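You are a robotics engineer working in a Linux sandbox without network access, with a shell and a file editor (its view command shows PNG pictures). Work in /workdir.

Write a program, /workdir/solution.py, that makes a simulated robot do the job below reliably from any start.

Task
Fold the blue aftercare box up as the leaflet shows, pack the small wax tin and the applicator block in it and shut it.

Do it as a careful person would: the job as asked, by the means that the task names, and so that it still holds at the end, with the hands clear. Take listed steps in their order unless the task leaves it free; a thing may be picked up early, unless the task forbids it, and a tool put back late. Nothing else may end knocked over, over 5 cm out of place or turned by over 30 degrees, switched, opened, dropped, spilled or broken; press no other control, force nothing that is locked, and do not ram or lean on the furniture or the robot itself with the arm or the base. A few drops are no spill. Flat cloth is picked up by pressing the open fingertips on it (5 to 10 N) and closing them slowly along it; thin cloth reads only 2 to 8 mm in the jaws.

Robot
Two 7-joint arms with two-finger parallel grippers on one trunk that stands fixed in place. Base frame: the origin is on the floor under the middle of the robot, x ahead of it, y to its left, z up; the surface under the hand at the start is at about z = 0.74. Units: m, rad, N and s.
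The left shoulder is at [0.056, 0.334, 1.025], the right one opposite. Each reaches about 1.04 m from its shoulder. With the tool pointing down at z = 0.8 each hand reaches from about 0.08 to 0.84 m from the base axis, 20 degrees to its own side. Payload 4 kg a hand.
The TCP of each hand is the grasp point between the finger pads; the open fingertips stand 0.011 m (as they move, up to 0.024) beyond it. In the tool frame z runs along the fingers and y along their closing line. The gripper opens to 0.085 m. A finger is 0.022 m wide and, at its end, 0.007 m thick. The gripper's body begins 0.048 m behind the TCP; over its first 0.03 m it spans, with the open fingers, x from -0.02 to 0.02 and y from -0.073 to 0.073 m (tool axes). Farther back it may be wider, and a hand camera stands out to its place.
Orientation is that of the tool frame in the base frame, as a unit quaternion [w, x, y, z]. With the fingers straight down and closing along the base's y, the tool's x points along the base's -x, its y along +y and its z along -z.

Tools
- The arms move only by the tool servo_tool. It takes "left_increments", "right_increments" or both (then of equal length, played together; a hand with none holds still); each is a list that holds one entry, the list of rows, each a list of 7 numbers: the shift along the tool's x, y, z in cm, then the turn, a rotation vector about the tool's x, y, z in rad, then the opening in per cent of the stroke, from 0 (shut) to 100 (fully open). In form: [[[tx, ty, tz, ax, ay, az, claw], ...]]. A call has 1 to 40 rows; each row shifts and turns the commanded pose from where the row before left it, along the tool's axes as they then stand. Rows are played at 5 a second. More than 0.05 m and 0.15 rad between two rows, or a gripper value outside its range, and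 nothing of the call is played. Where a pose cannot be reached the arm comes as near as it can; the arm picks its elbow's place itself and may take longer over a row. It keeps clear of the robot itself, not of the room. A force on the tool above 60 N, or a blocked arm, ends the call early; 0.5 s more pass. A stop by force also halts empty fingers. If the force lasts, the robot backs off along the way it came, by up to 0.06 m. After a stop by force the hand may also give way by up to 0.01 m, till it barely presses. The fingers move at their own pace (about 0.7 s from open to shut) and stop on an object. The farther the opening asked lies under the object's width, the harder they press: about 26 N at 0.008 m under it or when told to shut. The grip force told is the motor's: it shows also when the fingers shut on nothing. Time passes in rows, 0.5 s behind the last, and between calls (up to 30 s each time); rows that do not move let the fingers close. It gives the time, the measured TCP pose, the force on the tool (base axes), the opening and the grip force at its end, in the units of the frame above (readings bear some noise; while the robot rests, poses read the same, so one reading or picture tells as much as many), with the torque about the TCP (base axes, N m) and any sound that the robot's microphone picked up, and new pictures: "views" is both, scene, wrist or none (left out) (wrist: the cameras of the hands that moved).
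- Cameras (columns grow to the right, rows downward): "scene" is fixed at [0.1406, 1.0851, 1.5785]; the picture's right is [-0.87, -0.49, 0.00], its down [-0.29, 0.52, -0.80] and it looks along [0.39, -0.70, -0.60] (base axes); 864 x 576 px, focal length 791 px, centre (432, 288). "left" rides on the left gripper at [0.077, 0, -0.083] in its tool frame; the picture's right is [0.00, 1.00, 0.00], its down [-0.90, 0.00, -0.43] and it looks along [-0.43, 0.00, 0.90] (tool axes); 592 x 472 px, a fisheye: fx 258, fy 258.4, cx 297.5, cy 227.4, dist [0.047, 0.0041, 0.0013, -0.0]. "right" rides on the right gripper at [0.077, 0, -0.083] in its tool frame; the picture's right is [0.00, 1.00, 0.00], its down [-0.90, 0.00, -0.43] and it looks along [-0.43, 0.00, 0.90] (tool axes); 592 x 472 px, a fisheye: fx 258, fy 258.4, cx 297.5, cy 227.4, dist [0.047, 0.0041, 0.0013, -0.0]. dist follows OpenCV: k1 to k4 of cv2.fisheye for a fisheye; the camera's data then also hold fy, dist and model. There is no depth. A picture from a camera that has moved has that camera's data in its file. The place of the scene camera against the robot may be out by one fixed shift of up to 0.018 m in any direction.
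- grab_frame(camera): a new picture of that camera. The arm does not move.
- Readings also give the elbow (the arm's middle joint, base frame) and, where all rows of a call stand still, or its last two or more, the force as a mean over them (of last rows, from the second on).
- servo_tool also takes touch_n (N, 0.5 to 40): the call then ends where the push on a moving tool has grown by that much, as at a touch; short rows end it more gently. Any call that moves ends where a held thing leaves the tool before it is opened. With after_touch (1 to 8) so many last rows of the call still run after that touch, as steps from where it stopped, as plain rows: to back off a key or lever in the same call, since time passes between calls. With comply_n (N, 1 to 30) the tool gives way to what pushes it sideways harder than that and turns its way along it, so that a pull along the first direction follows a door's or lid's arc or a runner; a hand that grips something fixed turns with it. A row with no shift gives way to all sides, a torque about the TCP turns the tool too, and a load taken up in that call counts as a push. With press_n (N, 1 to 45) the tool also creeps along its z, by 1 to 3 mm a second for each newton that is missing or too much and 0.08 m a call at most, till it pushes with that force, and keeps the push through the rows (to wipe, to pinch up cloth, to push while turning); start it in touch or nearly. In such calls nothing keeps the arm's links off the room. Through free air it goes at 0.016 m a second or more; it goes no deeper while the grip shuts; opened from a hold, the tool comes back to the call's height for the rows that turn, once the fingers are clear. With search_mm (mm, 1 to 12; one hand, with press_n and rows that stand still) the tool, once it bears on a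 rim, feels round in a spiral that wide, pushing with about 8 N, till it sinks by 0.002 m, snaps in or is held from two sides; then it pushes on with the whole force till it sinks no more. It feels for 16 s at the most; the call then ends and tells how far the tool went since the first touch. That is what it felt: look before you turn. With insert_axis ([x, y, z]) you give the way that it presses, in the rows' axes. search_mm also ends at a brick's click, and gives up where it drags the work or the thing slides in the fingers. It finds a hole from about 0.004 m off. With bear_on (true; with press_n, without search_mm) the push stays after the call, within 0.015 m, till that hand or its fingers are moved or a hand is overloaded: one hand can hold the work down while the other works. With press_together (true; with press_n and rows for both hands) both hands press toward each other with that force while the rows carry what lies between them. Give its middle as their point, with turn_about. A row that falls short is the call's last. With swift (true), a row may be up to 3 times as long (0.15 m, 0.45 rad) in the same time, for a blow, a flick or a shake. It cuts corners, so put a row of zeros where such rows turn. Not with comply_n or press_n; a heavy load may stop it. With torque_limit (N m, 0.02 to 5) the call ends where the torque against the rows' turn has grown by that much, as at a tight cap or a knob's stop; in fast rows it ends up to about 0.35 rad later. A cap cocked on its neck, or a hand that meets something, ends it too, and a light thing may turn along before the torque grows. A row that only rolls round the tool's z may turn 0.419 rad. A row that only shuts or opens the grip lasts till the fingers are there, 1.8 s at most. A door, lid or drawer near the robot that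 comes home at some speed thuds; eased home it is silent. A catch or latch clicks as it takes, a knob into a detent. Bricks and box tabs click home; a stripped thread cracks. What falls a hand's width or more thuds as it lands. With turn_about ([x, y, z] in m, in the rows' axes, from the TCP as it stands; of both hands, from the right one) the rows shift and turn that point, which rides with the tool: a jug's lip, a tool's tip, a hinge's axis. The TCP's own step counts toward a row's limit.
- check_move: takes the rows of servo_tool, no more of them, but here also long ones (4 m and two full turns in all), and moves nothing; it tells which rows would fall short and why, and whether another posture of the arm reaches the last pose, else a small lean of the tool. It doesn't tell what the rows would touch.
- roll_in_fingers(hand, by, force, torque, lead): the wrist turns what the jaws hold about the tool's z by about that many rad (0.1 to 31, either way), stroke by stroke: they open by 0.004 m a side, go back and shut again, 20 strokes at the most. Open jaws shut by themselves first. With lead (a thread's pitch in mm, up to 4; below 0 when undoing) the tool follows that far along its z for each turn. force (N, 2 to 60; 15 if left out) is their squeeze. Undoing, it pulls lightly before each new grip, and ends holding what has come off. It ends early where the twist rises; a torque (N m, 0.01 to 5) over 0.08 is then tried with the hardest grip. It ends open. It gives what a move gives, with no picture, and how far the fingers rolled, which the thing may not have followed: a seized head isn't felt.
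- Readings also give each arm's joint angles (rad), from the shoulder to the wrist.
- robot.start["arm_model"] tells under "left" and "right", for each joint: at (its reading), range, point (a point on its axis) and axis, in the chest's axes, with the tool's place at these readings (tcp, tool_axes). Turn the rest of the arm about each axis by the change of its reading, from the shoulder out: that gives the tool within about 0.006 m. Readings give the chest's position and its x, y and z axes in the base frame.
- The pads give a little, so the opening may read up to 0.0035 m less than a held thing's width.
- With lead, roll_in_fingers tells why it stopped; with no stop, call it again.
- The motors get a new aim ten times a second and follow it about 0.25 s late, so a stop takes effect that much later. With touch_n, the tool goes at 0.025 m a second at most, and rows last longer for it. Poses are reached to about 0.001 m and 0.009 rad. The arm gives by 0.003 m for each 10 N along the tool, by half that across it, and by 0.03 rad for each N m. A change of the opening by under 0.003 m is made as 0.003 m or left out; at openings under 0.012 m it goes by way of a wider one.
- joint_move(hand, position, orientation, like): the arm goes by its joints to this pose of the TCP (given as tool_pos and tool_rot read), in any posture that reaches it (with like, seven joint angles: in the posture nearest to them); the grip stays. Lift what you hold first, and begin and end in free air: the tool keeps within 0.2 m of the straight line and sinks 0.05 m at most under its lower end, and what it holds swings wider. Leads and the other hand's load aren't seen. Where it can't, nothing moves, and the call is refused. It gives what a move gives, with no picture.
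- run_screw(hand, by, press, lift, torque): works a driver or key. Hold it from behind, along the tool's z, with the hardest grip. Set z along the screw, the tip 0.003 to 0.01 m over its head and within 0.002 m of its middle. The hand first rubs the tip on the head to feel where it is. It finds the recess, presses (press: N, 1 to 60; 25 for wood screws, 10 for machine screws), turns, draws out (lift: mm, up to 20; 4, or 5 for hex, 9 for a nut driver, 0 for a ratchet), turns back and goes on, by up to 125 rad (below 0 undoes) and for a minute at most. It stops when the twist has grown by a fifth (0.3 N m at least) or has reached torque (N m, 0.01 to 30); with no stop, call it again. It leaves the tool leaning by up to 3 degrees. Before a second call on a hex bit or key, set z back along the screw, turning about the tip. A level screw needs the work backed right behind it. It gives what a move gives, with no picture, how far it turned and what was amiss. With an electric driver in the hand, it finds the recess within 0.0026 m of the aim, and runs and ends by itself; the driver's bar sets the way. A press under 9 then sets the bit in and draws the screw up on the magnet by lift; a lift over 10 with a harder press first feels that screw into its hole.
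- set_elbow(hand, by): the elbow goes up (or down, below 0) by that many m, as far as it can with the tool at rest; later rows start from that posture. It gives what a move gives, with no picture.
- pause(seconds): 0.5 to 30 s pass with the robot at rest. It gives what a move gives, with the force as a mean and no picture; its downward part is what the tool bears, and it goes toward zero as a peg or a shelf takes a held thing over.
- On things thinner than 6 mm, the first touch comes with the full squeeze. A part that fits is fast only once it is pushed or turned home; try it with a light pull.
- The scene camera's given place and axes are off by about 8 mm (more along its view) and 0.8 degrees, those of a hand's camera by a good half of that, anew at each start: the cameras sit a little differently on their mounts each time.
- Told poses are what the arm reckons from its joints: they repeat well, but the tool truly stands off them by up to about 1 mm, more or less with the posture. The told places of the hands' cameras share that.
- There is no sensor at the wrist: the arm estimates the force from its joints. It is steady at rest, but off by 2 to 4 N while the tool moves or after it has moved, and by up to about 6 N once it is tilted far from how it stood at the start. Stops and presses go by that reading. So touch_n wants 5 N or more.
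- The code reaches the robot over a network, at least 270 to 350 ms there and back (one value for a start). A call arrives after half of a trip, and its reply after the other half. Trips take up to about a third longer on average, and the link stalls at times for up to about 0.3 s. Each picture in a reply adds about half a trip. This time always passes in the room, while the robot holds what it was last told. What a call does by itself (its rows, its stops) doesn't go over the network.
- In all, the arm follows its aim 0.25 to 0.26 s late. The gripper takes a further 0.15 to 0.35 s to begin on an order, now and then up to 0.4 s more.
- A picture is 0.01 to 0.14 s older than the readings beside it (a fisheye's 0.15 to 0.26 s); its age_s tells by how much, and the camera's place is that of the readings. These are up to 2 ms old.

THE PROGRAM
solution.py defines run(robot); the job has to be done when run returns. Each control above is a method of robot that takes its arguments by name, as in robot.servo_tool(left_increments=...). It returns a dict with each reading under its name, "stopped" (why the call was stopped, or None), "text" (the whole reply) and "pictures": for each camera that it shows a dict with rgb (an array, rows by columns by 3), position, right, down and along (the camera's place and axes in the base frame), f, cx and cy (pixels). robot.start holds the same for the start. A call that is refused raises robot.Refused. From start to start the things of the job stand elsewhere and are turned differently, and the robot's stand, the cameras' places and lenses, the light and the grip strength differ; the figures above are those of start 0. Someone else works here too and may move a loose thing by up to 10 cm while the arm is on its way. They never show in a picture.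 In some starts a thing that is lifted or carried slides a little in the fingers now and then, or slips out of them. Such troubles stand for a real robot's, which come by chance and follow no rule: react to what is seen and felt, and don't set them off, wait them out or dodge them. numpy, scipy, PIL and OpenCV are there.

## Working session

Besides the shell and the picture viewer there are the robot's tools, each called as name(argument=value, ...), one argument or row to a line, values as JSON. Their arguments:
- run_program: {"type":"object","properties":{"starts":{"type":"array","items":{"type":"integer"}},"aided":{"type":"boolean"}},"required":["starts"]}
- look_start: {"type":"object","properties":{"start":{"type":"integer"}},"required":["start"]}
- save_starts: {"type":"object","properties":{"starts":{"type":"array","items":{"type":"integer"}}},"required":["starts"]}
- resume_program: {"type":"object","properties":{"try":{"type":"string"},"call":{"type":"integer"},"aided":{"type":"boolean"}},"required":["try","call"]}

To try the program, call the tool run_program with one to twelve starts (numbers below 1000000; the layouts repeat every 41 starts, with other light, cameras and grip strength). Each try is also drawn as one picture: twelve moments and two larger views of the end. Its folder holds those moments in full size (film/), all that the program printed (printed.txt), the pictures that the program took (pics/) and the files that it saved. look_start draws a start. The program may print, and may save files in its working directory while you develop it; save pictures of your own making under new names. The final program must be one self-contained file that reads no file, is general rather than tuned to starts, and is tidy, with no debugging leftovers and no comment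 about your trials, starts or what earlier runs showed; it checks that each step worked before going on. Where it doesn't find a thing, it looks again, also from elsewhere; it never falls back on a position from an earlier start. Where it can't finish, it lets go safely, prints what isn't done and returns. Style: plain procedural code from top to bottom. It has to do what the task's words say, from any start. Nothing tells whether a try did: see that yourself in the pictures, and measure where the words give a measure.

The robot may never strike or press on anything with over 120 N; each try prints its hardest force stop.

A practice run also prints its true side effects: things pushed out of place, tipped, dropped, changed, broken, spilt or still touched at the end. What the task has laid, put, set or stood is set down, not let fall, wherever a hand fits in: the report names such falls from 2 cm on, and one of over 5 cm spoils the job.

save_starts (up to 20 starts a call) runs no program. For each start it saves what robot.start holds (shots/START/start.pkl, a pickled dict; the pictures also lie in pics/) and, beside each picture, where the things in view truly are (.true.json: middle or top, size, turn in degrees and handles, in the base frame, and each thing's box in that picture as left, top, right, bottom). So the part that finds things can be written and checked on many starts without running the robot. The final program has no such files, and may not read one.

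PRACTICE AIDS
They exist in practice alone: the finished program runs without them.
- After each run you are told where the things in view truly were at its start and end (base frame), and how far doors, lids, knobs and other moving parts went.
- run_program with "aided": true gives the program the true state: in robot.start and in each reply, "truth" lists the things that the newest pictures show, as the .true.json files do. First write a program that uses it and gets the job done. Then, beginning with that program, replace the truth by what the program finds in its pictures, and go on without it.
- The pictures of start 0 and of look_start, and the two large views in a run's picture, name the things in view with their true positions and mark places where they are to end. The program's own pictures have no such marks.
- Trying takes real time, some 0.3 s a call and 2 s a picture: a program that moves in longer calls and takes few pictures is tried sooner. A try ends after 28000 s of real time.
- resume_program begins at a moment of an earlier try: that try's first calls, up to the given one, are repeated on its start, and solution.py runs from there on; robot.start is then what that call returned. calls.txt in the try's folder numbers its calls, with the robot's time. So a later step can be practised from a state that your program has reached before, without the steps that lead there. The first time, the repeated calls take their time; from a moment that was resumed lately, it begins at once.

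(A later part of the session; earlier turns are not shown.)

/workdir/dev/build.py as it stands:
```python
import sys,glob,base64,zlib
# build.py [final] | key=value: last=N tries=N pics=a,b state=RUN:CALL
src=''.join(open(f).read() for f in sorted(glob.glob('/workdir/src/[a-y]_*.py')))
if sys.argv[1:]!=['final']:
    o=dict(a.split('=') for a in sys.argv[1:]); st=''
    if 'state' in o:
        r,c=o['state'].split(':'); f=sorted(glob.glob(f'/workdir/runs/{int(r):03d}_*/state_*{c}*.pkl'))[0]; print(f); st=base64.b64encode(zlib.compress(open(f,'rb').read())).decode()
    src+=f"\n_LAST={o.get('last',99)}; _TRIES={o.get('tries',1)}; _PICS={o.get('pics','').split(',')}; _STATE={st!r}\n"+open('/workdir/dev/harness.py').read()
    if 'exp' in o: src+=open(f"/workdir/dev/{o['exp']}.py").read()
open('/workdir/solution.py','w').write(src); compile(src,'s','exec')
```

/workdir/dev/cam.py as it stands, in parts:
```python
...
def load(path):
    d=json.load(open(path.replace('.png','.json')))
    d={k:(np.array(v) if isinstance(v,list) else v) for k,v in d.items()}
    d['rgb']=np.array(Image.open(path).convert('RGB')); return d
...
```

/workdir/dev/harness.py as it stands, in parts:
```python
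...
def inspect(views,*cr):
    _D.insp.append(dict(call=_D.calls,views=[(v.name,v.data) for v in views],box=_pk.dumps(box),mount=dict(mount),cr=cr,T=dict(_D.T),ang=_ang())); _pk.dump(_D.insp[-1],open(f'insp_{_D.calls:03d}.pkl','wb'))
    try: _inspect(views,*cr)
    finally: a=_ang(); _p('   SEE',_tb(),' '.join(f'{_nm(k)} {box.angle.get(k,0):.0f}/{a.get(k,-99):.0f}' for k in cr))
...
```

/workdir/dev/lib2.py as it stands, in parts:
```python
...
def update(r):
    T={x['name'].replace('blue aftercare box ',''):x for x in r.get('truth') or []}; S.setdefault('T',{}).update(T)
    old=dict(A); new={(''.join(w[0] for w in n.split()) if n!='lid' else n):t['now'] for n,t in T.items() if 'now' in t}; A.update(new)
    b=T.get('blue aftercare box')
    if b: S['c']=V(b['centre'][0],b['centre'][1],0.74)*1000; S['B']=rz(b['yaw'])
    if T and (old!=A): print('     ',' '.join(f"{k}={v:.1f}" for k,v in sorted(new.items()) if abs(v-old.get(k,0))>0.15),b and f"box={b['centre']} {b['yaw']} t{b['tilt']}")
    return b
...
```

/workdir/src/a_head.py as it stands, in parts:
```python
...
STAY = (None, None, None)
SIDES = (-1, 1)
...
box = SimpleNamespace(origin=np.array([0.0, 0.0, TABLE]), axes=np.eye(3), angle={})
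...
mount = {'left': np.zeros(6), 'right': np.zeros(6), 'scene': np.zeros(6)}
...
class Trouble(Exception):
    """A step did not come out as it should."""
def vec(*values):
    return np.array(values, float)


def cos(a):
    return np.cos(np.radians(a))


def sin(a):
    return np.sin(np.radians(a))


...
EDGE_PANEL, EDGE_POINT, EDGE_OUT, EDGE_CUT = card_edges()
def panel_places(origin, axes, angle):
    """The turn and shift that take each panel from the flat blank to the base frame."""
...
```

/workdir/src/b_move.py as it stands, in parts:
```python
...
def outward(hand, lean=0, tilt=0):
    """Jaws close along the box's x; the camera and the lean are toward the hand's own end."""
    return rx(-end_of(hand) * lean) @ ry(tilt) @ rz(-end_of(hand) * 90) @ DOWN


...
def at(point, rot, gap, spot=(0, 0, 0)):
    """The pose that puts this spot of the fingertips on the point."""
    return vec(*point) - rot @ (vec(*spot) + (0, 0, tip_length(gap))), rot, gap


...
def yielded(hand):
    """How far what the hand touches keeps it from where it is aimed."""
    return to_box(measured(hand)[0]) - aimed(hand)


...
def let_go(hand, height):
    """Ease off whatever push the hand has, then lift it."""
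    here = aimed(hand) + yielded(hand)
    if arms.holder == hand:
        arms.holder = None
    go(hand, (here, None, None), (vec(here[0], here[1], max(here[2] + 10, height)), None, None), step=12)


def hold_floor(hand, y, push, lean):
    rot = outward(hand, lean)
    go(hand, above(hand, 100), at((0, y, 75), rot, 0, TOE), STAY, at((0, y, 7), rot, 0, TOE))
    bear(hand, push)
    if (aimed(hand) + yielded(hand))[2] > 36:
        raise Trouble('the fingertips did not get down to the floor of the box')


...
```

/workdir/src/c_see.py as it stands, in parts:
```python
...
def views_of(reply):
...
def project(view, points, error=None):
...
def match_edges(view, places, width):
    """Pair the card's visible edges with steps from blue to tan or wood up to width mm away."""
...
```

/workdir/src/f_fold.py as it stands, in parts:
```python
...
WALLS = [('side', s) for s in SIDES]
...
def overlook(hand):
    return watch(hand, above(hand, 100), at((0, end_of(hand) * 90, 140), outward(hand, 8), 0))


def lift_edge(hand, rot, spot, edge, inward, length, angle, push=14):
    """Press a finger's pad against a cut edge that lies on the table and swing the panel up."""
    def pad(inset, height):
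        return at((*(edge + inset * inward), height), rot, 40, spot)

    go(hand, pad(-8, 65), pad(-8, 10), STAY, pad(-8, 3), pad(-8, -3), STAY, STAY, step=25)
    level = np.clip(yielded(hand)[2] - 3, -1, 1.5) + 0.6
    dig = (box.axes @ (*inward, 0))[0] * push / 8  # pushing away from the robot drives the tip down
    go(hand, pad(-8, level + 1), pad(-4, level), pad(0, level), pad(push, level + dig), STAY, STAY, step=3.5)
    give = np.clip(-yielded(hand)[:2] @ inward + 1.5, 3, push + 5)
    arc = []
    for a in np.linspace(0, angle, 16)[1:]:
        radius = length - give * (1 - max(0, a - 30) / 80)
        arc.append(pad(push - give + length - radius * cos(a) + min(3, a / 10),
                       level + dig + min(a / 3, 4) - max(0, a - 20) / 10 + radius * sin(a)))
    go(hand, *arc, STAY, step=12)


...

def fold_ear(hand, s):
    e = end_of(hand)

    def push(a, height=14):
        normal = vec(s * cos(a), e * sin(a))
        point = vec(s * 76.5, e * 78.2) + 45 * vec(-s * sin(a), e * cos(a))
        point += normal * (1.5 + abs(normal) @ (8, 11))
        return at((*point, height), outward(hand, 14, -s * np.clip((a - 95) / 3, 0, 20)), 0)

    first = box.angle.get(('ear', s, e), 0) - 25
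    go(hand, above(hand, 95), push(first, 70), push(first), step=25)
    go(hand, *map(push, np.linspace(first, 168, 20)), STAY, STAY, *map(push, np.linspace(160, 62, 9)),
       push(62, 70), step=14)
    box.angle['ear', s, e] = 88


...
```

resume_program(
  try="056_start3",
  call=18,
  aided=true,
)

```text
start 3: the program ran to its end; ended at 94 s after 22 calls; force stops 0; side effects: care box is still touched; care box left side is still touched; picture: runs/057_start3/film.png
truly, at the start (base frame, m): blue aftercare box middle [0.661, 0.158, 0.741], turned 5.0 degrees; small wax tin middle [0.602, -0.151, 0.749], turned 171.0 degrees; blue aftercare box inside top [0.661, 0.16, 0.743], turned 5.0 degrees; applicator block middle [0.805, -0.206, 0.749], turned -46.0 degrees; blue aftercare box left back ear middle [0.549, 0.255, 0.741], turned to 0.0 degrees (shut 90.0, open 0.0); blue aftercare box left side middle [0.559, 0.149, 0.741], turned to -0.0 degrees (shut 90.0, open 0.0); blue aftercare box left lid wing middle [0.55, 0.361, 0.741], turned to 0.0 degrees (shut 90.0, open 0.0); blue aftercare box back wall middle [0.651, 0.265, 0.741], turned to -0.0 degrees (shut 90.0, open 0.0); blue aftercare box left front ear middle [0.569, 0.042, 0.741], turned to -0.0 degrees (shut 90.0, open 0.0); blue aftercare box lid middle [0.642, 0.366, 0.741], turned to 0.0 degrees (shut 90.0, open 0.0); blue aftercare box front wall middle [0.67, 0.051, 0.741], turned to -0.0 degrees (shut 90.0, open 0.0); blue aftercare box inner wall middle [0.676, -0.006, 0.741], turned to 0.0 degrees (shut 90.0, open 0.0); blue aftercare box right back ear middle [0.753, 0.273, 0.741], turned to 0.0 degrees (shut 90.0, open 0.0); blue aftercare box wall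 top middle [0.673, 0.022, 0.741], turned to -0.0 degrees (shut 90.0, open 0.0); blue aftercare box right side middle [0.762, 0.167, 0.741], turned to -0.0 degrees (shut 90.0, open 0.0); blue aftercare box lid flap middle [0.633, 0.463, 0.741], turned to 0.0 degrees (shut 90.0, open 0.0)
truly, at the end (base frame, m): blue aftercare box middle [0.552, 0.129, 0.741], turned -7.0 degrees; small wax tin middle [0.602, -0.151, 0.749], turned 171.0 degrees; blue aftercare box inside top [0.552, 0.131, 0.743], turned -7.0 degrees; applicator block middle [0.805, -0.206, 0.749], turned -46.0 degrees; blue aftercare box left side middle [0.451, 0.141, 0.748], turned to 14.7 degrees (shut 90.0, open 0.0); blue aftercare box left back ear middle [0.464, 0.247, 0.748], turned to 0.1 degrees (shut 90.0, open 0.0); blue aftercare box front wall middle [0.539, 0.023, 0.742], turned to 0.1 degrees (shut 90.0, open 0.0); blue aftercare box right side middle [0.653, 0.117, 0.742], turned to 0.0 degrees (shut 90.0, open 0.0); blue aftercare box back wall middle [0.564, 0.236, 0.742], turned to 0.0 degrees (shut 90.0, open 0.0); blue aftercare box left front ear middle [0.438, 0.034, 0.748], turned to 0.0 degrees (shut 90.0, open 0.0); blue aftercare box wall top middle [0.536, -0.006, 0.742], turned to -0.0 degrees (shut 90.0, open 0.0); blue aftercare box right front ear middle [0.64, 0.011, 0.742], turned to 0.0 degrees (shut 90.0, open 0.0); blue aftercare box right back ear middle [0.665, 0.224, 0.742], turned to 0.1 degrees (shut 90.0, open 0.0); blue aftercare box inner wall middle [0.532, -0.034, 0.742], turned to -0.0 degrees (shut 90.0, open 0.0); blue aftercare box left lid wing middle [0.485, 0.351, 0.742], turned to 0.0 degrees (shut 90.0, open 0.0); blue aftercare box lid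 middle [0.576, 0.337, 0.742], turned to -0.0 degrees (shut 90.0, open 0.0)
truly, parts that move: blue aftercare box left back ear turns from 90 (shut) to 0 (open) degrees: 0 at the start, 0 to 0.1 on the way, 0.1 at the end; blue aftercare box left side turns from 90 (shut) to 0 (open) degrees: -0 at the start, -0 to 14.7 on the way, 14.7 at the end; blue aftercare box left lid wing turns from 90 (shut) to 0 (open) degrees: 0 at the start, 0 to 0 on the way, 0 at the end; blue aftercare box back wall turns from 90 (shut) to 0 (open) degrees: -0 at the start, -0 to -0 on the way, 0 at the end; blue aftercare box left front ear turns from 90 (shut) to 0 (open) degrees: -0 at the start, -0 to -0 on the way, 0 at the end; blue aftercare box lid turns from 90 (shut) to 0 (open) degrees: 0 at the start, 0 to 0 on the way, -0 at the end; blue aftercare box front wall turns from 90 (shut) to 0 (open) degrees: -0 at the start, -0 to 0.1 on the way, 0.1 at the end; blue aftercare box inner wall turns from 90 (shut) to 0 (open) degrees: 0 at the start, 0 to 0 on the way, -0 at the end
The box is folded, packed and shut.
```

```bash
cd /workdir && cat > dev/l <<'E'
#!/bin/bash
# l [run] [from] : show dev.log
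d=$(ls -d /workdir/runs/${1:+$(printf %03d $1)}* | tail -1); echo $d
tail -n +${2:-1} $d/dev.log | sed -E 's/stopped in row ([0-9]+) \([a-z]+ hand\): the force on the tool changed.*/TOUCH \1/; s/stopped in row ([0-9]+) \([a-z]+ hand\): the held thing left.*/LEFT \1/; s/\[ +/[/g; s/ +/ /g; s/-0([] ])/0\1/g' | cut -c1-${3:-200}
E
chmod +x dev/l; dev/l
```

```text
/workdir/runs/057_start3
19 58s hold_floor<experiment F[0.1 -7.8 32.4] e[0.1 -1.2 -0.9] f[0 1 0] o0.0 
20 61s bear<hold_floor F[-0.1 -7.8 28.9] e[4.3 3.7 19.6] f[-3 -1 27] o0.0 
21 62s bear<hold_floor F[-0.3 -7.9 28.9] e[6.3 5.4 22 ] f[0 3 28] o0.0 
22 64s overlook<experiment B[0.1 93.1 163.6] e[0.1 -0.3 -0.2] f[0 0 1] o0.0 hold[-0.3 -7.9][-1 3 28] 
 T box[0. -0.8 1. ] -0.5d t0
 SEE box[-0.1 -1.1 1. ] -0.4d t0 s- 1/0 s+ 0/0
23 68s experiment B[-116.3 41.3 113.5] e[0.9 -0.2 -1.2] f[0 0 2] o40.1 hold[-0.4 -8.2][-1 3 27] 
24 71s experiment B[-116.1 11.6 24.7] e[1.6 0.1 3 ] f[0 0 12] o40.5 hold[-0.4 -8.2][0 3 28] 
25 73s experiment B[-113.3 11.9 25.4] e[0.5 0.5 0.1] f[0 0 3] o40.1 hold[-0.4 -8.2][-1 3 28] 
26 74s experiment B[-111 11.9 25.5] e[-1.3 0.4 0.2] f[-3 1 5] o40.1 hold[-0.4 -8.3][0 3 28] 
27 76s experiment B[-110.3 11.7 25.3] e[-4.6 0.3 -0.5] f[-8 3 4] o40.8 hold[-0.4 -8.3][0 3 27] 
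28 77s experiment B[-109.7 11.8 25.1] e[-8 0.3 -1.2] f[-14 4 7] o42.2 hold[-0.4 -8.3][0 3 27] 
29 78s experiment B[-109.4 11.7 25 ] e[-10.7 0.2 -1.7] f[-18 5 6] o42.5 hold[-0.4 -8.3][0 3 27] 
30 80s experiment B[-108.9 12 24.9] e[-13.2 0.5 -2.1] f[-21 4 9] o43.2 hold[-0.4 -8.3][0 3 27] 
31 0s peek<experiment
 T box[-0.1 -1.1 1. ] -0.4d t0
32 82s experiment B[-109 11.9 25 ] e[-13.4 0.5 -3 ] f[-20 5 6] o43.2 hold[-0.4 -8.3][0 3 27] 
 T box[-0.1 -1.1 1. ] -0.4d t0
33 83s experiment B[-108.9 12 25.3] e[-13.4 0.5 -3.7] f[-20 3 5] o42.8 hold[-0.4 -8.3][0 3 27] 
 T box[-0.1 -1.1 1. ] -0.4d t0
34 85s experiment B[-103.2 11.7 27.5] e[-7.8 0.2 -2.4] f[-11 2 2] o41.1 hold[2.6 -9.7][2 3 25] 
 T s-=1.2 box[5. -1.6 1. ] -1.4d t0
35 86s experiment B[-103.1 11.7 27.5] e[-7.8 0.3 -3.4] f[-10 3 2] o41.1 hold[2.6 -9.7][3 1 26] 
 T box[5. -1.6 1. ] -1.4d t0
36 88s experiment B[-102.9 11.8 28.1] e[-7.8 0.4 -3.8] f[-10 2 2] o41.1 hold[2.7 -9.8][3 1 26] 
 T s-=1.9 box[5. -1.6 1. ] -1.4d t0
37 89s experiment B[-102.9 11.4 30.2] e[-8.1 0 -3.6] f[-11 1 2] o41.1 hold[2.7 -9.8][3 1 26] 
 T s-=4.2 box[5. -1.6 1. ] -1.4d t0
38 91s experiment B[-102.5 11.7 32 ] e[-8.3 0.2 -4.7] f[-11 2 1] o41.5 hold[2.8 -9.8][3 1 26] 
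 T s-=6.5 box[5.1 -2.6 1. ] -1.4d t0
39 92s experiment B[-101.5 11.7 36.3] e[-8.5 0.2 -4.1] f[-12 2 1] o41.5 hold[2.8 -9.8][3 1 26] 
 T s-=11.3 box[5.1 -2.6 1. ] -1.4d t0
40 94s experiment B[-100.8 11.4 39.2] e[-9.2 0 -4.3] f[-12 1 1] o41.5 hold[2.9 -9.8][3 2 26] 
 T s-=14.7 box[5.1 -2.6 1. ] -1.4d t0
```

```bash
cd /workdir && python3 - <<'E'
p='src/f_fold.py'; s=open(p).read()
a=s.index('def lift_edge'); b=s.index('def fold_ear(')
s=s[:a]+'''def lift_edge(hand, rot, spot, edge, inward, length, angle, push=11):
    """Press a finger's pad against a cut edge that lies on the table and swing the panel up."""
    def pad(inset, height):
        return at((*(edge + inset * inward), height), rot, 40, spot)

    go(hand, pad(-9, 65), pad(-9, 10), STAY, pad(-9, 3), pad(-9, -3), STAY, STAY, step=25)
    level = np.clip(yielded(hand)[2] - 3, -1.5, 1.5) + 1.7
    go(hand, pad(-9, level + 1), pad(-4, level), STAY, step=3)
    level -= np.clip(yielded(hand)[2], -1, 1)
    dig = (box.axes @ (*inward, 0))[0] * push / 8  # pushing away from the robot drives the tip down
    go(hand, pad(-2, level), pad(1, level), pad(push, level + dig), STAY, step=3)
    give = np.clip(-yielded(hand)[:2] @ inward + 1.5, 3, push + 5)
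    arc = []
    for a in (1, 2, 3, 4, *np.linspace(6, angle, 15)):
        radius = length - give * (1 - max(0, a - 30) / 80)
        arc.append(pad(push - give + length - radius * cos(a) + min(3, a / 10),
                       level + dig + min(a / 3, 4) - max(0, a - 20) / 10 + radius * sin(a)))
    go(hand, *arc, STAY, step=12)


def lift_side(s):
    rot, spot = outward(B, 18, 6 * s), (11, 20 * s, 0)
    go(B, at((s * 135, 45, 90), rot, 40, spot))
    lift_edge(B, rot, spot, vec(s * 127.5, 15), vec(-s, 0), 51, 78)
    go(B, at((s * 137, 15, 52), rot, 40, spot), step=12)


def bend_side(s):
    """Card springs back by about half, so a crease that is to stand upright is bent nearly double."""
    rot, spot = outward(B, 20, 12 * s), (11, -7 * s, 0)

    def push(a):
        return at((s * (76.5 + 37 * cos(a) + 1.5 * sin(a)), 50, 1.5 + 37 * sin(a) - 1.5 * cos(a)), rot, 0, spot)

    go(B, at((s * 135, 50, 75), rot, 0, spot), STAY, at((s * 135, 50, 8), rot, 0, spot), step=25)
    go(B, *map(push, np.linspace(15, 176, 17)), STAY, STAY, *map(push, range(165, 54, -12)), step=12)


def fold_sides():
    hold_floor(F, -5, 35, 28)
    for _ in range(8):
        inspect(overlook(B), *WALLS)
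        low = [s for s in SIDES if box.angle['side', s] < 68]
        if not low:
            return let_go(F, 40)
        (lift_side if box.angle['side', low[0]] < 20 else bend_side)(low[0])
    raise Trouble('a side does not stand')


'''+s[b:]
open(p,'w').write(s)
p='dev/harness.py'; s=open(p).read()
s+='''
_go=go
def go(hand,*w,**k):
    if _sys._getframe(1).f_code.co_name in _SPLIT:
        for i in range(1,len(w)-1):
            if w[i] is STAY and w[i-1] is STAY and w[i+1] is not STAY:
                _go(hand,*w[:i+1],**{**k,'views':'wrist'}); return _go(hand,*w[i+1:],**k)
    return _go(hand,*w,**k)
'''
open(p,'w').write(s)
p='dev/build.py'; s=open(p).read()
s=s.replace("_STATE={st!r}","_SPLIT={o.get('split','').split(',')}; _STATE={st!r}")
open(p,'w').write(s)
E
sed -i 's/< 76/< 60/' src/f_fold.py
python3 dev/build.py state=56:fold_sides split=bend_side,fold_ear,bend_wing
```

```text
/workdir/runs/056_start3/state_018_fold_sides.pkl
```

resume_program(
  try="056_start3",
  call=18,
  aided=true,
)

```text
start 3: the program ran to its end; ended at 362 s after 104 calls; force stops 0; side effects: none; picture: runs/058_start3/film.png
truly, at the start (base frame, m): blue aftercare box middle [0.661, 0.158, 0.741], turned 5.0 degrees; small wax tin middle [0.602, -0.151, 0.749], turned 171.0 degrees; blue aftercare box inside top [0.661, 0.16, 0.743], turned 5.0 degrees; applicator block middle [0.805, -0.206, 0.749], turned -46.0 degrees; blue aftercare box left back ear middle [0.549, 0.255, 0.741], turned to 0.0 degrees (shut 90.0, open 0.0); blue aftercare box left side middle [0.559, 0.149, 0.741], turned to -0.0 degrees (shut 90.0, open 0.0); blue aftercare box left lid wing middle [0.55, 0.361, 0.741], turned to 0.0 degrees (shut 90.0, open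 0.0); blue aftercare box back wall middle [0.651, 0.265, 0.741], turned to -0.0 degrees (shut 90.0, open 0.0); blue aftercare box left front ear middle [0.569, 0.042, 0.741], turned to -0.0 degrees (shut 90.0, open 0.0); blue aftercare box lid middle [0.642, 0.366, 0.741], turned to 0.0 degrees (shut 90.0, open 0.0); blue aftercare box front wall middle [0.67, 0.051, 0.741], turned to -0.0 degrees (shut 90.0, open 0.0); blue aftercare box inner wall middle [0.676, -0.006, 0.741], turned to 0.0 degrees (shut 90.0, open 0.0); blue aftercare box right back ear middle [0.753, 0.273, 0.741], turned to 0.0 degrees (shut 90.0, open 0.0); blue aftercare box wall top middle [0.673, 0.022, 0.741], turned to -0.0 degrees (shut 90.0, open 0.0); blue aftercare box right side middle [0.762, 0.167, 0.741], turned to -0.0 degrees (shut 90.0, open 0.0); blue aftercare box lid flap middle [0.633, 0.463, 0.741], turned to 0.0 degrees (shut 90.0, open 0.0)
truly, at the end (base frame, m): blue aftercare box middle [0.533, 0.136, 0.742], turned 3.0 degrees; small wax tin middle [0.602, -0.151, 0.749], turned 171.0 degrees; blue aftercare box inside top [0.533, 0.138, 0.743], turned 3.0 degrees; applicator block middle [0.805, -0.206, 0.749], turned -46.0 degrees; blue aftercare box inner wall middle [0.537, 0.048, 0.786], turned to 93.3 degrees (shut 90.0, open 0.0); blue aftercare box wall top middle [0.538, 0.023, 0.785], turned to 41.2 degrees (shut 90.0, open 0.0); blue aftercare box front wall middle [0.537, 0.038, 0.761], turned to 50.6 degrees (shut 90.0, open 0.0); blue aftercare box right front ear middle [0.63, 0.033, 0.762], turned to -7.5 degrees (shut 90.0, open 0.0); blue aftercare box right side middle [0.622, 0.14, 0.764], turned to 60.7 degrees (shut 90.0, open 0.0); blue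 aftercare box left front ear middle [0.441, 0.03, 0.764], turned to -34.8 degrees (shut 90.0, open 0.0); blue aftercare box left side middle [0.453, 0.133, 0.767], turned to 81.6 degrees (shut 90.0, open 0.0); blue aftercare box right back ear middle [0.593, 0.22, 0.778], turned to 84.3 degrees (shut 90.0, open 0.0); blue aftercare box left back ear middle [0.434, 0.235, 0.765], turned to -28.6 degrees (shut 90.0, open 0.0); blue aftercare box back wall middle [0.528, 0.243, 0.742], turned to 0.1 degrees (shut 90.0, open 0.0); blue aftercare box lid middle [0.523, 0.345, 0.742], turned to -0.0 degrees (shut 90.0, open 0.0); blue aftercare box left lid wing middle [0.431, 0.344, 0.742], turned to 0.4 degrees (shut 90.0, open 0.0)
truly, parts that move: blue aftercare box left back ear turns from 90 (shut) to 0 (open) degrees: 0 at the start, -46.3 to 0.1 on the way, -28.6 at the end; blue aftercare box left side turns from 90 (shut) to 0 (open) degrees: -0 at the start, -0 to 152.8 on the way, 81.6 at the end; blue aftercare box left lid wing turns from 90 (shut) to 0 (open) degrees: 0 at the start, 0 to 0.4 on the way, 0.4 at the end; blue aftercare box back wall turns from 90 (shut) to 0 (open) degrees: -0 at the start, -0 to 2.7 on the way, 0.1 at the end; blue aftercare box left front ear turns from 90 (shut) to 0 (open) degrees: -0 at the start, -60.3 to -0 on the way, -34.8 at the end; blue aftercare box lid turns from 90 (shut) to 0 (open) degrees: 0 at the start, -0.2 to 2.3 on the way, -0 at the end; blue aftercare box front wall turns from 90 (shut) to 0 (open) degrees: -0 at the start, -0 to 89.2 on the way, 50.6 at the end; blue aftercare box inner wall turns from 90 (shut) to 0 (open) degrees: 0 at the start, 0 to 154.3 on the way, 93.3 at the end
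Trying to roll the front wall over and lock it: the tabs did not click home
Not done: roll the front wall over and lock it; raise the back wall; fold the wings; fold the flap; pack the tin; pack the block; shut the lid
```

```bash
cd /workdir && dev/l
```

```text
/workdir/runs/058_start3
== fold_sides at call 18 [546. 131.8] -5.5 [-1.6 -0.9 11.4 0.4 0.3 0.2] [-1.3 4. -8.3 -0.1 0.2 -0.3]
19 58s hold_floor<fold_sides F[-0.3 -7 33.5] e[-0.3 -0.5 0.2] f[0 1 0] o0.0 
20 60s bear<hold_floor F[-0.2 -7.5 28.9] e[4.1 4 19.6] f[-1 0 26] o0.0 
21 62s bear<hold_floor F[-0.4 -7.6 28.9] e[5.7 5.4 23.2] f[-2 1 30] o0.0 
22 64s overlook<fold_sides B[0.1 92.8 163.4] e[0.1 -0.6 -0.4] f[1 -1 2] o0.0 hold[-0.4 -7.6][-2 1 30] 
 T box[0. -0.8 1. ] -0.5d t0
 SEE box[0.3 -0.9 1. ] -0.4d t0 s- -0/0 s+ 0/0
23 68s lift_side<fold_sides B[-116.8 41.1 114.6] e[0.5 -0.4 -0.1] f[-1 0 2] o40.1 hold[-0.1 -7.8][-2 1 30] 
24 71s lift_edge<lift_side B[-117.4 11.7 24.7] e[1.3 0.2 3 ] f[-1 0 11] o40.5 hold[-0.1 -7.8][-2 1 30] 
25 73s lift_edge<lift_side B[-113.2 11.8 25.8] e[0.5 0.3 -0.6] f[0 -2 2] o40.1 hold[-0.1 -7.8][-2 1 30] 
26 76s lift_edge<lift_side B[-107.7 11.1 26.4] e[-9 -0.4 -2 ] f[-14 2 5] o41.5 hold[-0.1 -7.8][-2 1 30] 
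27 80s lift_edge<lift_side B[-64.1 11.8 72.1] e[0.9 0.3 -0.3] f[-1 -2 2] o40.1 hold[2.3 -9 ][0 0 30] 
28 82s lift_side<fold_sides B[-118.7 11.4 77 ] e[0.5 0 0.3] f[-1 -1 0] o40.1 hold[2.3 -9 ][0 0 30] 
29 84s overlook<fold_sides B[0.3 92.9 163.6] e[0.3 -0.4 -0.2] f[1 -1 3] o0.0 hold[2.3 -8.9][0 0 30] 
 T s-=3.1 box[4.3 -1.5 1. ] -0.4d t0
 SEE box[0.1 -0.5 1. ] -0.1d t0 s- 3/3 s+ 0/0
30 88s lift_side<fold_sides B[-117.3 41.3 114.8] e[0 -0.1 0.1] f[0 0 2] o40.1 hold[-1.9 -7.8][0 -1 31] 
31 91s lift_edge<lift_side B[-117.5 10.7 24.8] e[1.2 -0.8 3.1] f[0 -2 10] o40.5 hold[-1.9 -7.8][1 0 30] 
32 93s lift_edge<lift_side B[-113.8 12 26.6] e[0 0.5 0.1] f[-2 0 3] o40.1 hold[-1.9 -7.8][1 0 30] 
33 96s lift_edge<lift_side B[-108 11.5 26.6] e[-9.2 0.1 -1.2] f[-13 1 8] o41.5 hold[-1.8 -7.8][1 0 30] 
34 100s lift_edge<lift_side B[-67.4 11.4 75.9] e[-2.2 -0.1 4.2] f[-6 -1 12] o40.8 hold[-0.3 -8.2][3 1 29] 
35 102s lift_side<fold_sides B[-119.3 11.4 76.1] e[-0.1 -0.1 -0.6] f[1 -1 2] o40.1 hold[-0.3 -8.2][2 1 29] 
36 104s overlook<fold_sides B[0.2 93.6 163 ] e[0.2 0.3 -0.8] f[0 -1 1] o0.0 hold[-0.3 -8.2][2 1 29] 
 T s-=36.9 box[3.2 -1.2 1. ] -1.1d t0
 SEE box[-0.3 -0.6 1. ] -0.9d t0 s- 38/37 s+ -0/0
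37 110s bend_side<fold_sides B[-146.9 47.8 31.9] e[-0.1 0.6 -0.5] f[2 -1 2] o0.0 hold[-3.9 -7.6][2 0 29] 
38 115s bend_side<fold_sides B[-54.4 46.5 42.8] e[-2.8 -0.7 12.8] f[-13 0 28] o0.0 hold[-3.9 -7.6][3 1 28] 
 T s-=152.8 e--=-46.4 e-+=-46.3 box[-0.3 -0.6 1. ] -0.9d t0
39 118s bend_side<fold_sides B[-109.6 47.3 55.7] e[0.2 0.1 -0.5] f[0 1 2] o0.0 hold[-3.8 -7.6][2 0 29] 
40 121s overlook<fold_sides B[0.2 93.2 163.5] e[0.2 -0.1 -0.3] f[-1 -1 3] o0.0 hold[-3.9 -7.6][2 1 29] 
 T s-=81.9 e--=-34.9 e-+=-34.9 box[-0.3 -0.6 1. ] -0.9d t0
 SEE box[-0.2 -0.9 1. ] -0.9d t0 s- 83/82 s+ -0/0
41 125s lift_side<fold_sides B[117.2 40.7 114.8] e[0 -0.8 0.1] f[1 -1 2] o40.1 hold[-3.7 -7.9][2 1 29] 
42 128s lift_edge<lift_side B[120.6 11.2 26.8] e[1.9 -0.3 5.1] f[0 0 9] o40.5 hold[-3.8 -8 ][2 1 29] 
43 131s lift_edge<lift_side B[113.7 11.1 27.6] e[-0.1 -0.3 -0.3] f[1 -1 4] o40.1 hold[-3.8 -8 ][2 0 29] 
44 133s lift_edge<lift_side B[104.4 12.6 28.7] e[5.6 1.2 1.8] f[11 -1 2] o41.1 hold[-6.2 -8.2][-1 -1 31] 
45 138s lift_edge<lift_side B[65.9 12.8 76.6] e[4 1.4 4.4] f[7 0 8] o40.8 hold[-6.5 -8.1][-1 -1 31] 
46 141s lift_side<fold_sides B[119.2 11 76.6] e[0 -0.4 -0.1] f[0 -2 3] o40.1 hold[-6.5 -8.1][-1 -1 31] 
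47 143s overlook<fold_sides B[0 93.5 164 ] e[0 0.2 0.2] f[1 -1 2] o0.0 hold[-6.5 -8.1][-1 -1 31] 
 T s+=36.5 box[-3.3 -0.3 1. ] 0.1d t0
 SEE box[0.4 -0.3 1. ] -0.4d t0 s- 83/82 s+ 36/36
48 149s bend_side<fold_sides B[146.4 47.1 33.1] e[-0.5 0 0.7] f[-1 0 2] o0.0 hold[-3 -8.1][-1 0 31] 
49 154s bend_side<fold_sides B[57.3 47.2 46 ] e[5.8 0 16 ] f[3 0 24] o0.0 hold[-3.1 -8.1][-1 0 30] 
 T s+=145.4 e+-=-22.6 e++=-22.5 box[-0.6 -0.4 1. ] -0.4d t0
50 157s bend_side<fold_sides B[109.6 46.9 56.5] e[-0.1 -0.3 0.3] f[-1 -1 2] o0.0 hold[-3.1 -8.1][-1 -1 31] 
51 159s overlook<fold_sides B[-0.8 93.4 163.6] e[-0.8 0.1 -0.2] f[0 -1 3] o0.0 hold[-3 -8][-1 -1 31] 
 T s+=77.4 e+-=-11.2 e++=-11.1 box[-0.6 -0.4 1. ] -0.4d t0
 SEE box[-1.3 -0.5 1. ] -0.8d t0 s- 82/82 s+ 79/77
52 163s let_go<fold_sides F[-4.5 -8.8 38.6] e[-0.7 -0.8 -1.4] f[0 1 1] o0.0 
== fold_back_ears at call 52 [550.4 130.4] -5.2
53 164s fold_ears<fold_back_ears B[-0.1 93.3 163.3] e[-0.1 -0.1 -0.5] f[0 -1 3] o0.0 
54 166s hold_floor<fold_ears F[0.4 -37.7 31.7] e[0.4 -0.9 -1.7] f[0 1 2] o0.0 
55 169s bear<hold_floor F[-0.1 -37.5 29.1] e[4.3 3.9 18.8] f[-3 0 27] o0.0 
56 170s bear<hold_floor F[-0.2 -37.7 29.1] e[7.2 5.1 22.6] f[-1 1 31] o0.0 
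57 172s overlook<fold_ears B[-0.6 93.1 163.6] e[-0.6 -0.2 -0.2] f[0 -1 3] o0.0 hold[-0.2 -37.7][-1 1 31] 
 T box[-1.2 -1.5 1. ] -0.8d t0
 SEE box[-0.8 -0.8 1. ] -0.7d t0 e-+ 45/-35 e++ -10/-11
58 177s fold_ear<fold_ears B[-73.5 130.5 36.7] e[-0.3 -0.2 -0.6] f[0 -2 2] o0.0 hold[0.3 -37 ][-1 1 30] 
59 182s fold_ear<fold_ears B[-47.7 42.1 35.7] e[-0.2 0 -0.2] f[1 0 3] o0.0 hold[0.3 -37 ][-1 1 31] 
 T box[-0.8 -0.8 1. ] -0.7d t0
60 186s fold_ear<fold_ears B[-44.4 118.7 93.3] e[-0.7 0.4 0 ] f[1 0 1] o0.0 hold[0.3 -37 ][-1 1 30] 
61 189s fold_ear<fold_ears B[114.2 112.6 37.2] e[-0.1 0.3 -0.1] f[-1 -1 2] o0.0 hold[0.3 -37 ][-1 1 31] 
62 194s fold_ear<fold_ears B[47.6 42.1 36.9] e[0 0.1 1 ] f[-1 -1 3] o0.0 hold[0.3 -37 ][-1 1 31] 
 T s+=70.8 e++=159.3 box[-0.8 -0.8 1. ] -0.7d t0
63 198s fold_ear<fold_ears B[44.1 118.3 94.5] e[0.3 -0.1 1.2] f[1 -1 1] o0.0 hold[0.3 -37 ][-1 1 30] 
64 200s overlook<fold_ears B[0.3 93.9 165 ] e[0.3 0.5 1.2] f[0 -1 4] o0.0 hold[0.3 -37 ][-1 1 31] 
 T e++=84.9 box[-0.8 -0.8 1. ] -0.7d t0
 SEE box[-0.9 -1.7 1. ] -0.7d t0 e-+ 87/-35 e++ 90/85
65 205s let_go<fold_back_ears F[-0.2 -38.4 88.7] e[-0.4 -0.5 -1.3] f[0 0 -1] o0.0 
== fold_front_ears at call 65 [550. 130.6] -5.3
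66 207s fold_ears<fold_front_ears F[1 -93.8 163.4] e[1 -0.5 -0.4] f[-1 0 0] o0.0 
67 209s hold_floor<fold_ears B[0.9 37.2 34.2] e[0.9 0.4 0.8] f[1 -1 2] o0.0 
68 212s bear<hold_floor B[-0.5 36.9 28.8] e[4.1 -1 13.9] f[0 0 26] o0.0 
69 213s bear<hold_floor B[-0.6 36.9 28.8] e[5.4 -1.3 17.7] f[0 -1 30] o0.0 
70 215s overlook<fold_ears F[0.2 -93.1 162.3] e[0.2 0.2 -1.5] f[-1 0 0] o0.0 hold[-0.6 36.9][0 -1 30] 
 T box[-0.9 -1.7 1. ] -0.7d t0
 SEE box[-0.2 -1.3 1. ] -0.3d t0 e-- 22/-35 e+- 20/-11
71 220s fold_ear<fold_ears F[-89.7 -128.5 35.5] e[-0.4 -0.1 -1.8] f[0 0 2] o0.0 hold[-0.2 37.2][0 -1 31] 
72 226s fold_ear<fold_ears F[-47.3 -42.4 34.2] e[0.2 -0.4 -1.7] f[0 0 1] o0.0 hold[-0.2 37.2][0 -1 31] 
 T box[-0.2 -1.3 1. ] -0.3d t0
73 230s fold_ear<fold_ears F[-43.6 -118.8 92.4] e[0.2 -0.5 -0.9] f[0 1 1] o0.0 hold[-0.1 37.3][0 -1 31] 
74 232s fold_ear<fold_ears F[90 -128.3 35.7] e[-1.2 -0.5 -1.6] f[-3 0 3] o0.0 hold[1 37.4][2 -1 29] 
75 238s fold_ear<fold_ears F[47.3 -42.9 33.8] e[-0.3 -0.9 -2.1] f[-1 0 1] o0.0 hold[1 37.4][3 -1 29] 
 T s+=59.9 e+-=-7.3 box[1.8 -1.1 1. ] 0.7d t0
76 242s fold_ear<fold_ears F[43.6 -119.1 92.7] e[-0.2 -0.7 -0.6] f[-1 1 0] o0.0 hold[0.9 37.4][3 -1 29] 
77 244s overlook<fold_ears F[0.4 -93.3 163.2] e[0.4 0 -0.6] f[0 1 0] o0.0 hold[0.9 37.5][3 -1 29] 
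 T box[1.8 -1.1 1. ] 0.7d t0
 SEE box[0.1 -0.7 1. ] -0.4d t0 e-- 87/-35 e+- 87/-7
== raise_front at call 77 [550.9 129.7] -4.6
78 250s raise_front F[0.5 -179 101.6] e[0.5 -0.7 -0.8] f[0 0 1] o40.1 hold[-0.1 37.9][2 -1 29] 
79 252s lift_edge<raise_front F[-0.5 -179.2 25.1] e[-0.5 0 5.7] f[-4 -2 13] o40.5 hold[-0.2 37.9][3 -1 28] 
80 254s lift_edge<raise_front F[0 -175.3 25.1] e[0 -1 -0.5] f[-1 -2 3] o40.1 hold[-0.2 37.9][2 -1 29] 
81 257s lift_edge<raise_front F[-0.6 -169.1 24.5] e[-0.6 -9.9 -1.8] f[-4 -14 5] o41.5 hold[-0.1 38.1][3 -1 29] 
82 262s lift_edge<raise_front F[0.8 -123.2 73.7] e[0.8 -1.6 2.8] f[-2 -4 6] o40.5 hold[-0.3 40.7][3 2 28] 
83 264s raise_front F[-0.3 -141 52.3] e[-0.3 -2.6 -0.6] f[-2 -3 0] o3.1 hold[-0.2 40.7][1 2 29] 
84 269s raise_front F[0.1 -88.6 104.6] e[0.1 -4.6 -1.3] f[-3 -7 0] o3.1 hold[0 40.6][2 2 29] 
85 272s raise_front F[0.1 -111.5 135.7] e[0.1 -0.2 -0.9] f[0 0 0] o29.9 hold[0 40.6][1 2 29] 
== lock_front at call 85 [550.9 129.7] -4.6
86 274s lock_front F[25.5 -180.6 75.9] e[0.5 -1.6 -0.1] f[0 -2 5] o44.9 hold[0 40.5][1 2 29] 
87 283s lock_front F[26.2 -81.1 36.3] e[1.2 -1.5 1.7] f[1 -3 4] o14.3 hold[0 40.4][2 1 28] 
88 285s let_go<lock_front B[0.1 40.5 90.5] e[0.1 0.1 0.5] f[0 -2 1] o0.0 
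89 294s lock_front B[-147.6 47.6 169.1] e[0.3 -0.1 -0.1] f[0 -1 1] o0.0 
90 297s lock_front B[-56.4 -77.4 88 ] e[0.4 -0.4 0 ] f[1 -1 4] o0.0 
91 300s lock_front F[24.9 -78.9 34.5] e[-0.1 -0.5 0 ] f[0 0 3] o6.1 
92 303s bear<lock_front B[-56.9 -78.4 84.4] e[5.6 -4.5 20.2] f[2 -4 43] o0.0 
93 304s bear<lock_front B[-56.9 -78.5 84.3] e[5.2 -2.6 21.5] f[1 -3 46] o0.0 
94 306s lock_front F[25.1 -78.8 34.2] e[0.1 -0.4 -0.3] f[-1 0 1] o13.9 hold[-56.6 -79.8][2 -3 46] 
95 308s lock_front F[25 -78.9 34.1] e[0 -0.5 -0.4] f[1 -1 1] o6.1 hold[-56.9 -77.3][1 -1 45] 
96 310s lock_front F[24.6 -79 34.5] e[-0.4 -0.6 0 ] f[-1 0 1] o13.9 hold[-56.7 -78 ][2 -1 38] 
97 311s let_go<lock_front B[-56.7 -78.3 91.9] e[0 -0.3 0.8] f[0 0 3] o0.0 
98 312s lock_front B[-57.1 -77.2 88.7] e[-0.3 -0.2 0.7] f[1 -2 3] o0.0 
99 315s lock_front F[25.8 -79.5 34.5] e[0.8 -1.1 0 ] f[0 0 3] o7.1 
100 318s bear<lock_front B[-56.9 -78.1 82.9] e[5.7 -4.2 18.9] f[4 -2 39] o0.0 
101 319s bear<lock_front B[-56.9 -78 82.6] e[4.4 -4.3 22.4] f[0 -2 47] o0.0 
102 321s lock_front F[25 -79.5 33.9] e[0 -1.1 -0.6] f[-1 -1 0] o13.9 hold[-57.1 -78.1][1 -3 45] 
103 323s lock_front F[25.2 -79.5 34.7] e[0.2 -1.1 0.2] f[0 -3 3] o8.2 hold[-56.9 -76.4][-1 -1 46] 
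104 325s lock_front F[25.2 -79.3 34 ] e[0.2 -0.9 -0.5] f[-1 -1 0] o13.6 hold[-57 -77.4][0 -2 45] 
105 327s let_go<lock_front B[-57.1 -78.1 91.4] e[-0.1 -0.7 0.3] f[1 -1 1] o0.0 
106 328s lock_front B[-56.9 -78.3 88.2] e[-0.1 -1.3 0.2] f[1 -1 2] o0.0 
107 330s lock_front F[25.2 -78.6 34.7] e[0.2 -0.2 0.2] f[0 -1 1] o7.1 
108 333s bear<lock_front B[-56.6 -79.4 82.8] e[6 -5.5 18.8] f[4 -4 40] o0.0 
109 334s bear<lock_front B[-56.5 -79.7 82.4] e[5 -3.7 21.6] f[2 -2 46] o0.0 
110 336s lock_front F[24.8 -79.3 34.1] e[-0.2 -0.9 -0.4] f[-1 -1 1] o14.3 hold[-56.5 -80.2][2 -3 41] 
111 338s lock_front F[24.3 -79.1 34.2] e[-0.7 -0.7 -0.3] f[-3 -1 4] o8.2 hold[-56.6 -78.1][0 -1 44] 
112 341s lock_front F[24.8 -79.3 34 ] e[-0.2 -0.9 -0.5] f[-1 0 0] o13.6 hold[-56.7 -79.5][1 -2 42] 
113 342s let_go<lock_front B[-56.5 -79.1 91 ] e[0.2 0.4 -0.1] f[0 0 4] o0.0 
114 343s lock_front B[-57.2 -77.2 88.4] e[-0.4 -0.2 0.4] f[1 -1 4] o0.0 
115 346s lock_front F[25.6 -79.2 109.5] e[0.6 -0.8 -0.5] f[-1 0 -1] o29.9 
116 354s lock_front B[-69.9 149.8 170.7] e[0.1 -0.2 0.2] f[0 -2 3] o40.1 
== TROUBLE the tabs did not click home
117 355s let_go<clear_hands B[-69.2 149.8 181.8] e[0.7 0 1.1] f[1 -1 2] o40.1 
118 357s clear_hands B[-69 149.7 241.6] e[0.9 -0.1 0.9] f[1 0 4] o40.1 
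119 358s clear_hands B[-69.3 149.6 241.5] e[0.6 -0.3 0.8] f[1 0 4] o40.1 
120 359s let_go<clear_hands F[26.2 -80.1 118.6] e[0.8 -0.8 -0.6] f[-1 1 0] o29.9 
121 361s clear_hands F[26 -79.9 178.2] e[0.6 -0.7 -1 ] f[-1 1 0] o29.9 
122 362s clear_hands F[26 -79.9 178.1] e[0.6 -0.7 -1.1] f[-1 1 0] o29.9 
```

```bash
cd /workdir && cat >> dev/vt.py <<'E'
def insp(run,call,true=False):
    d=pickle.load(open(glob.glob(f'/workdir/runs/{run:03d}_*/insp_{call:03d}.pkl')[0],'rb'))
    vars(box).update(vars(pickle.loads(d['box']))); mount.update(d['mount'])
    vs=[views_of({'pictures':{n:p}})[0] for n,p in d['views']]
    for v in vs: v.file=f'{run}:{call} {v.name}'
    if true: box.angle.update(d['ang'])
    return vs,d
def tile(v,width=3,sc=1.0,crop=None):
    im=np.ascontiguousarray((255*(v.data['rgb']/255)**0.8).astype(np.uint8)); im=cv2.resize(im,None,fx=sc,fy=sc)
    pl=panel_places(box.origin,box.axes,box.angle); m=match_edges(v,pl,width)
    P=np.einsum('nij,nj->ni',pl[0][EDGE_PANEL],m.flat)+pl[1][EDGE_PANEL]; px=project(v,P)
    for p,f,b in zip(px,m.found,m.missing): cv2.circle(im,tuple(int(round((a+.5)*sc-.5)) for a in p),1 if f or b else 0,(0,255,0) if f else (255,0,0) if b else (255,255,255),-1)
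    im=cv2.resize(im,(int(592*sc),int(472*sc)))
    if crop: im=np.ascontiguousarray(im[int(crop[1]*sc):int(crop[3]*sc),int(crop[0]*sc):int(crop[2]*sc)])
    cv2.putText(im,getattr(v,'file',''),(3,14),0,0.45,(255,255,0),1); return im
def sheet(ims,cols):
    while len(ims)%cols: ims.append(ims[0]*0)
    cv2.imwrite('/workdir/dev/m.png',np.vstack([np.hstack(ims[i:i+cols]) for i in range(0,len(ims),cols)])[...,::-1])
E
python3 - <<'E'
exec(open('/workdir/dev/vt.py').read())
sheet([tile(insp(58,c,True)[0][0],sc=1.3,crop=(60,0,530,330)) for c in (57,64,70,77)],2)
E
```

```text
(no output)
```

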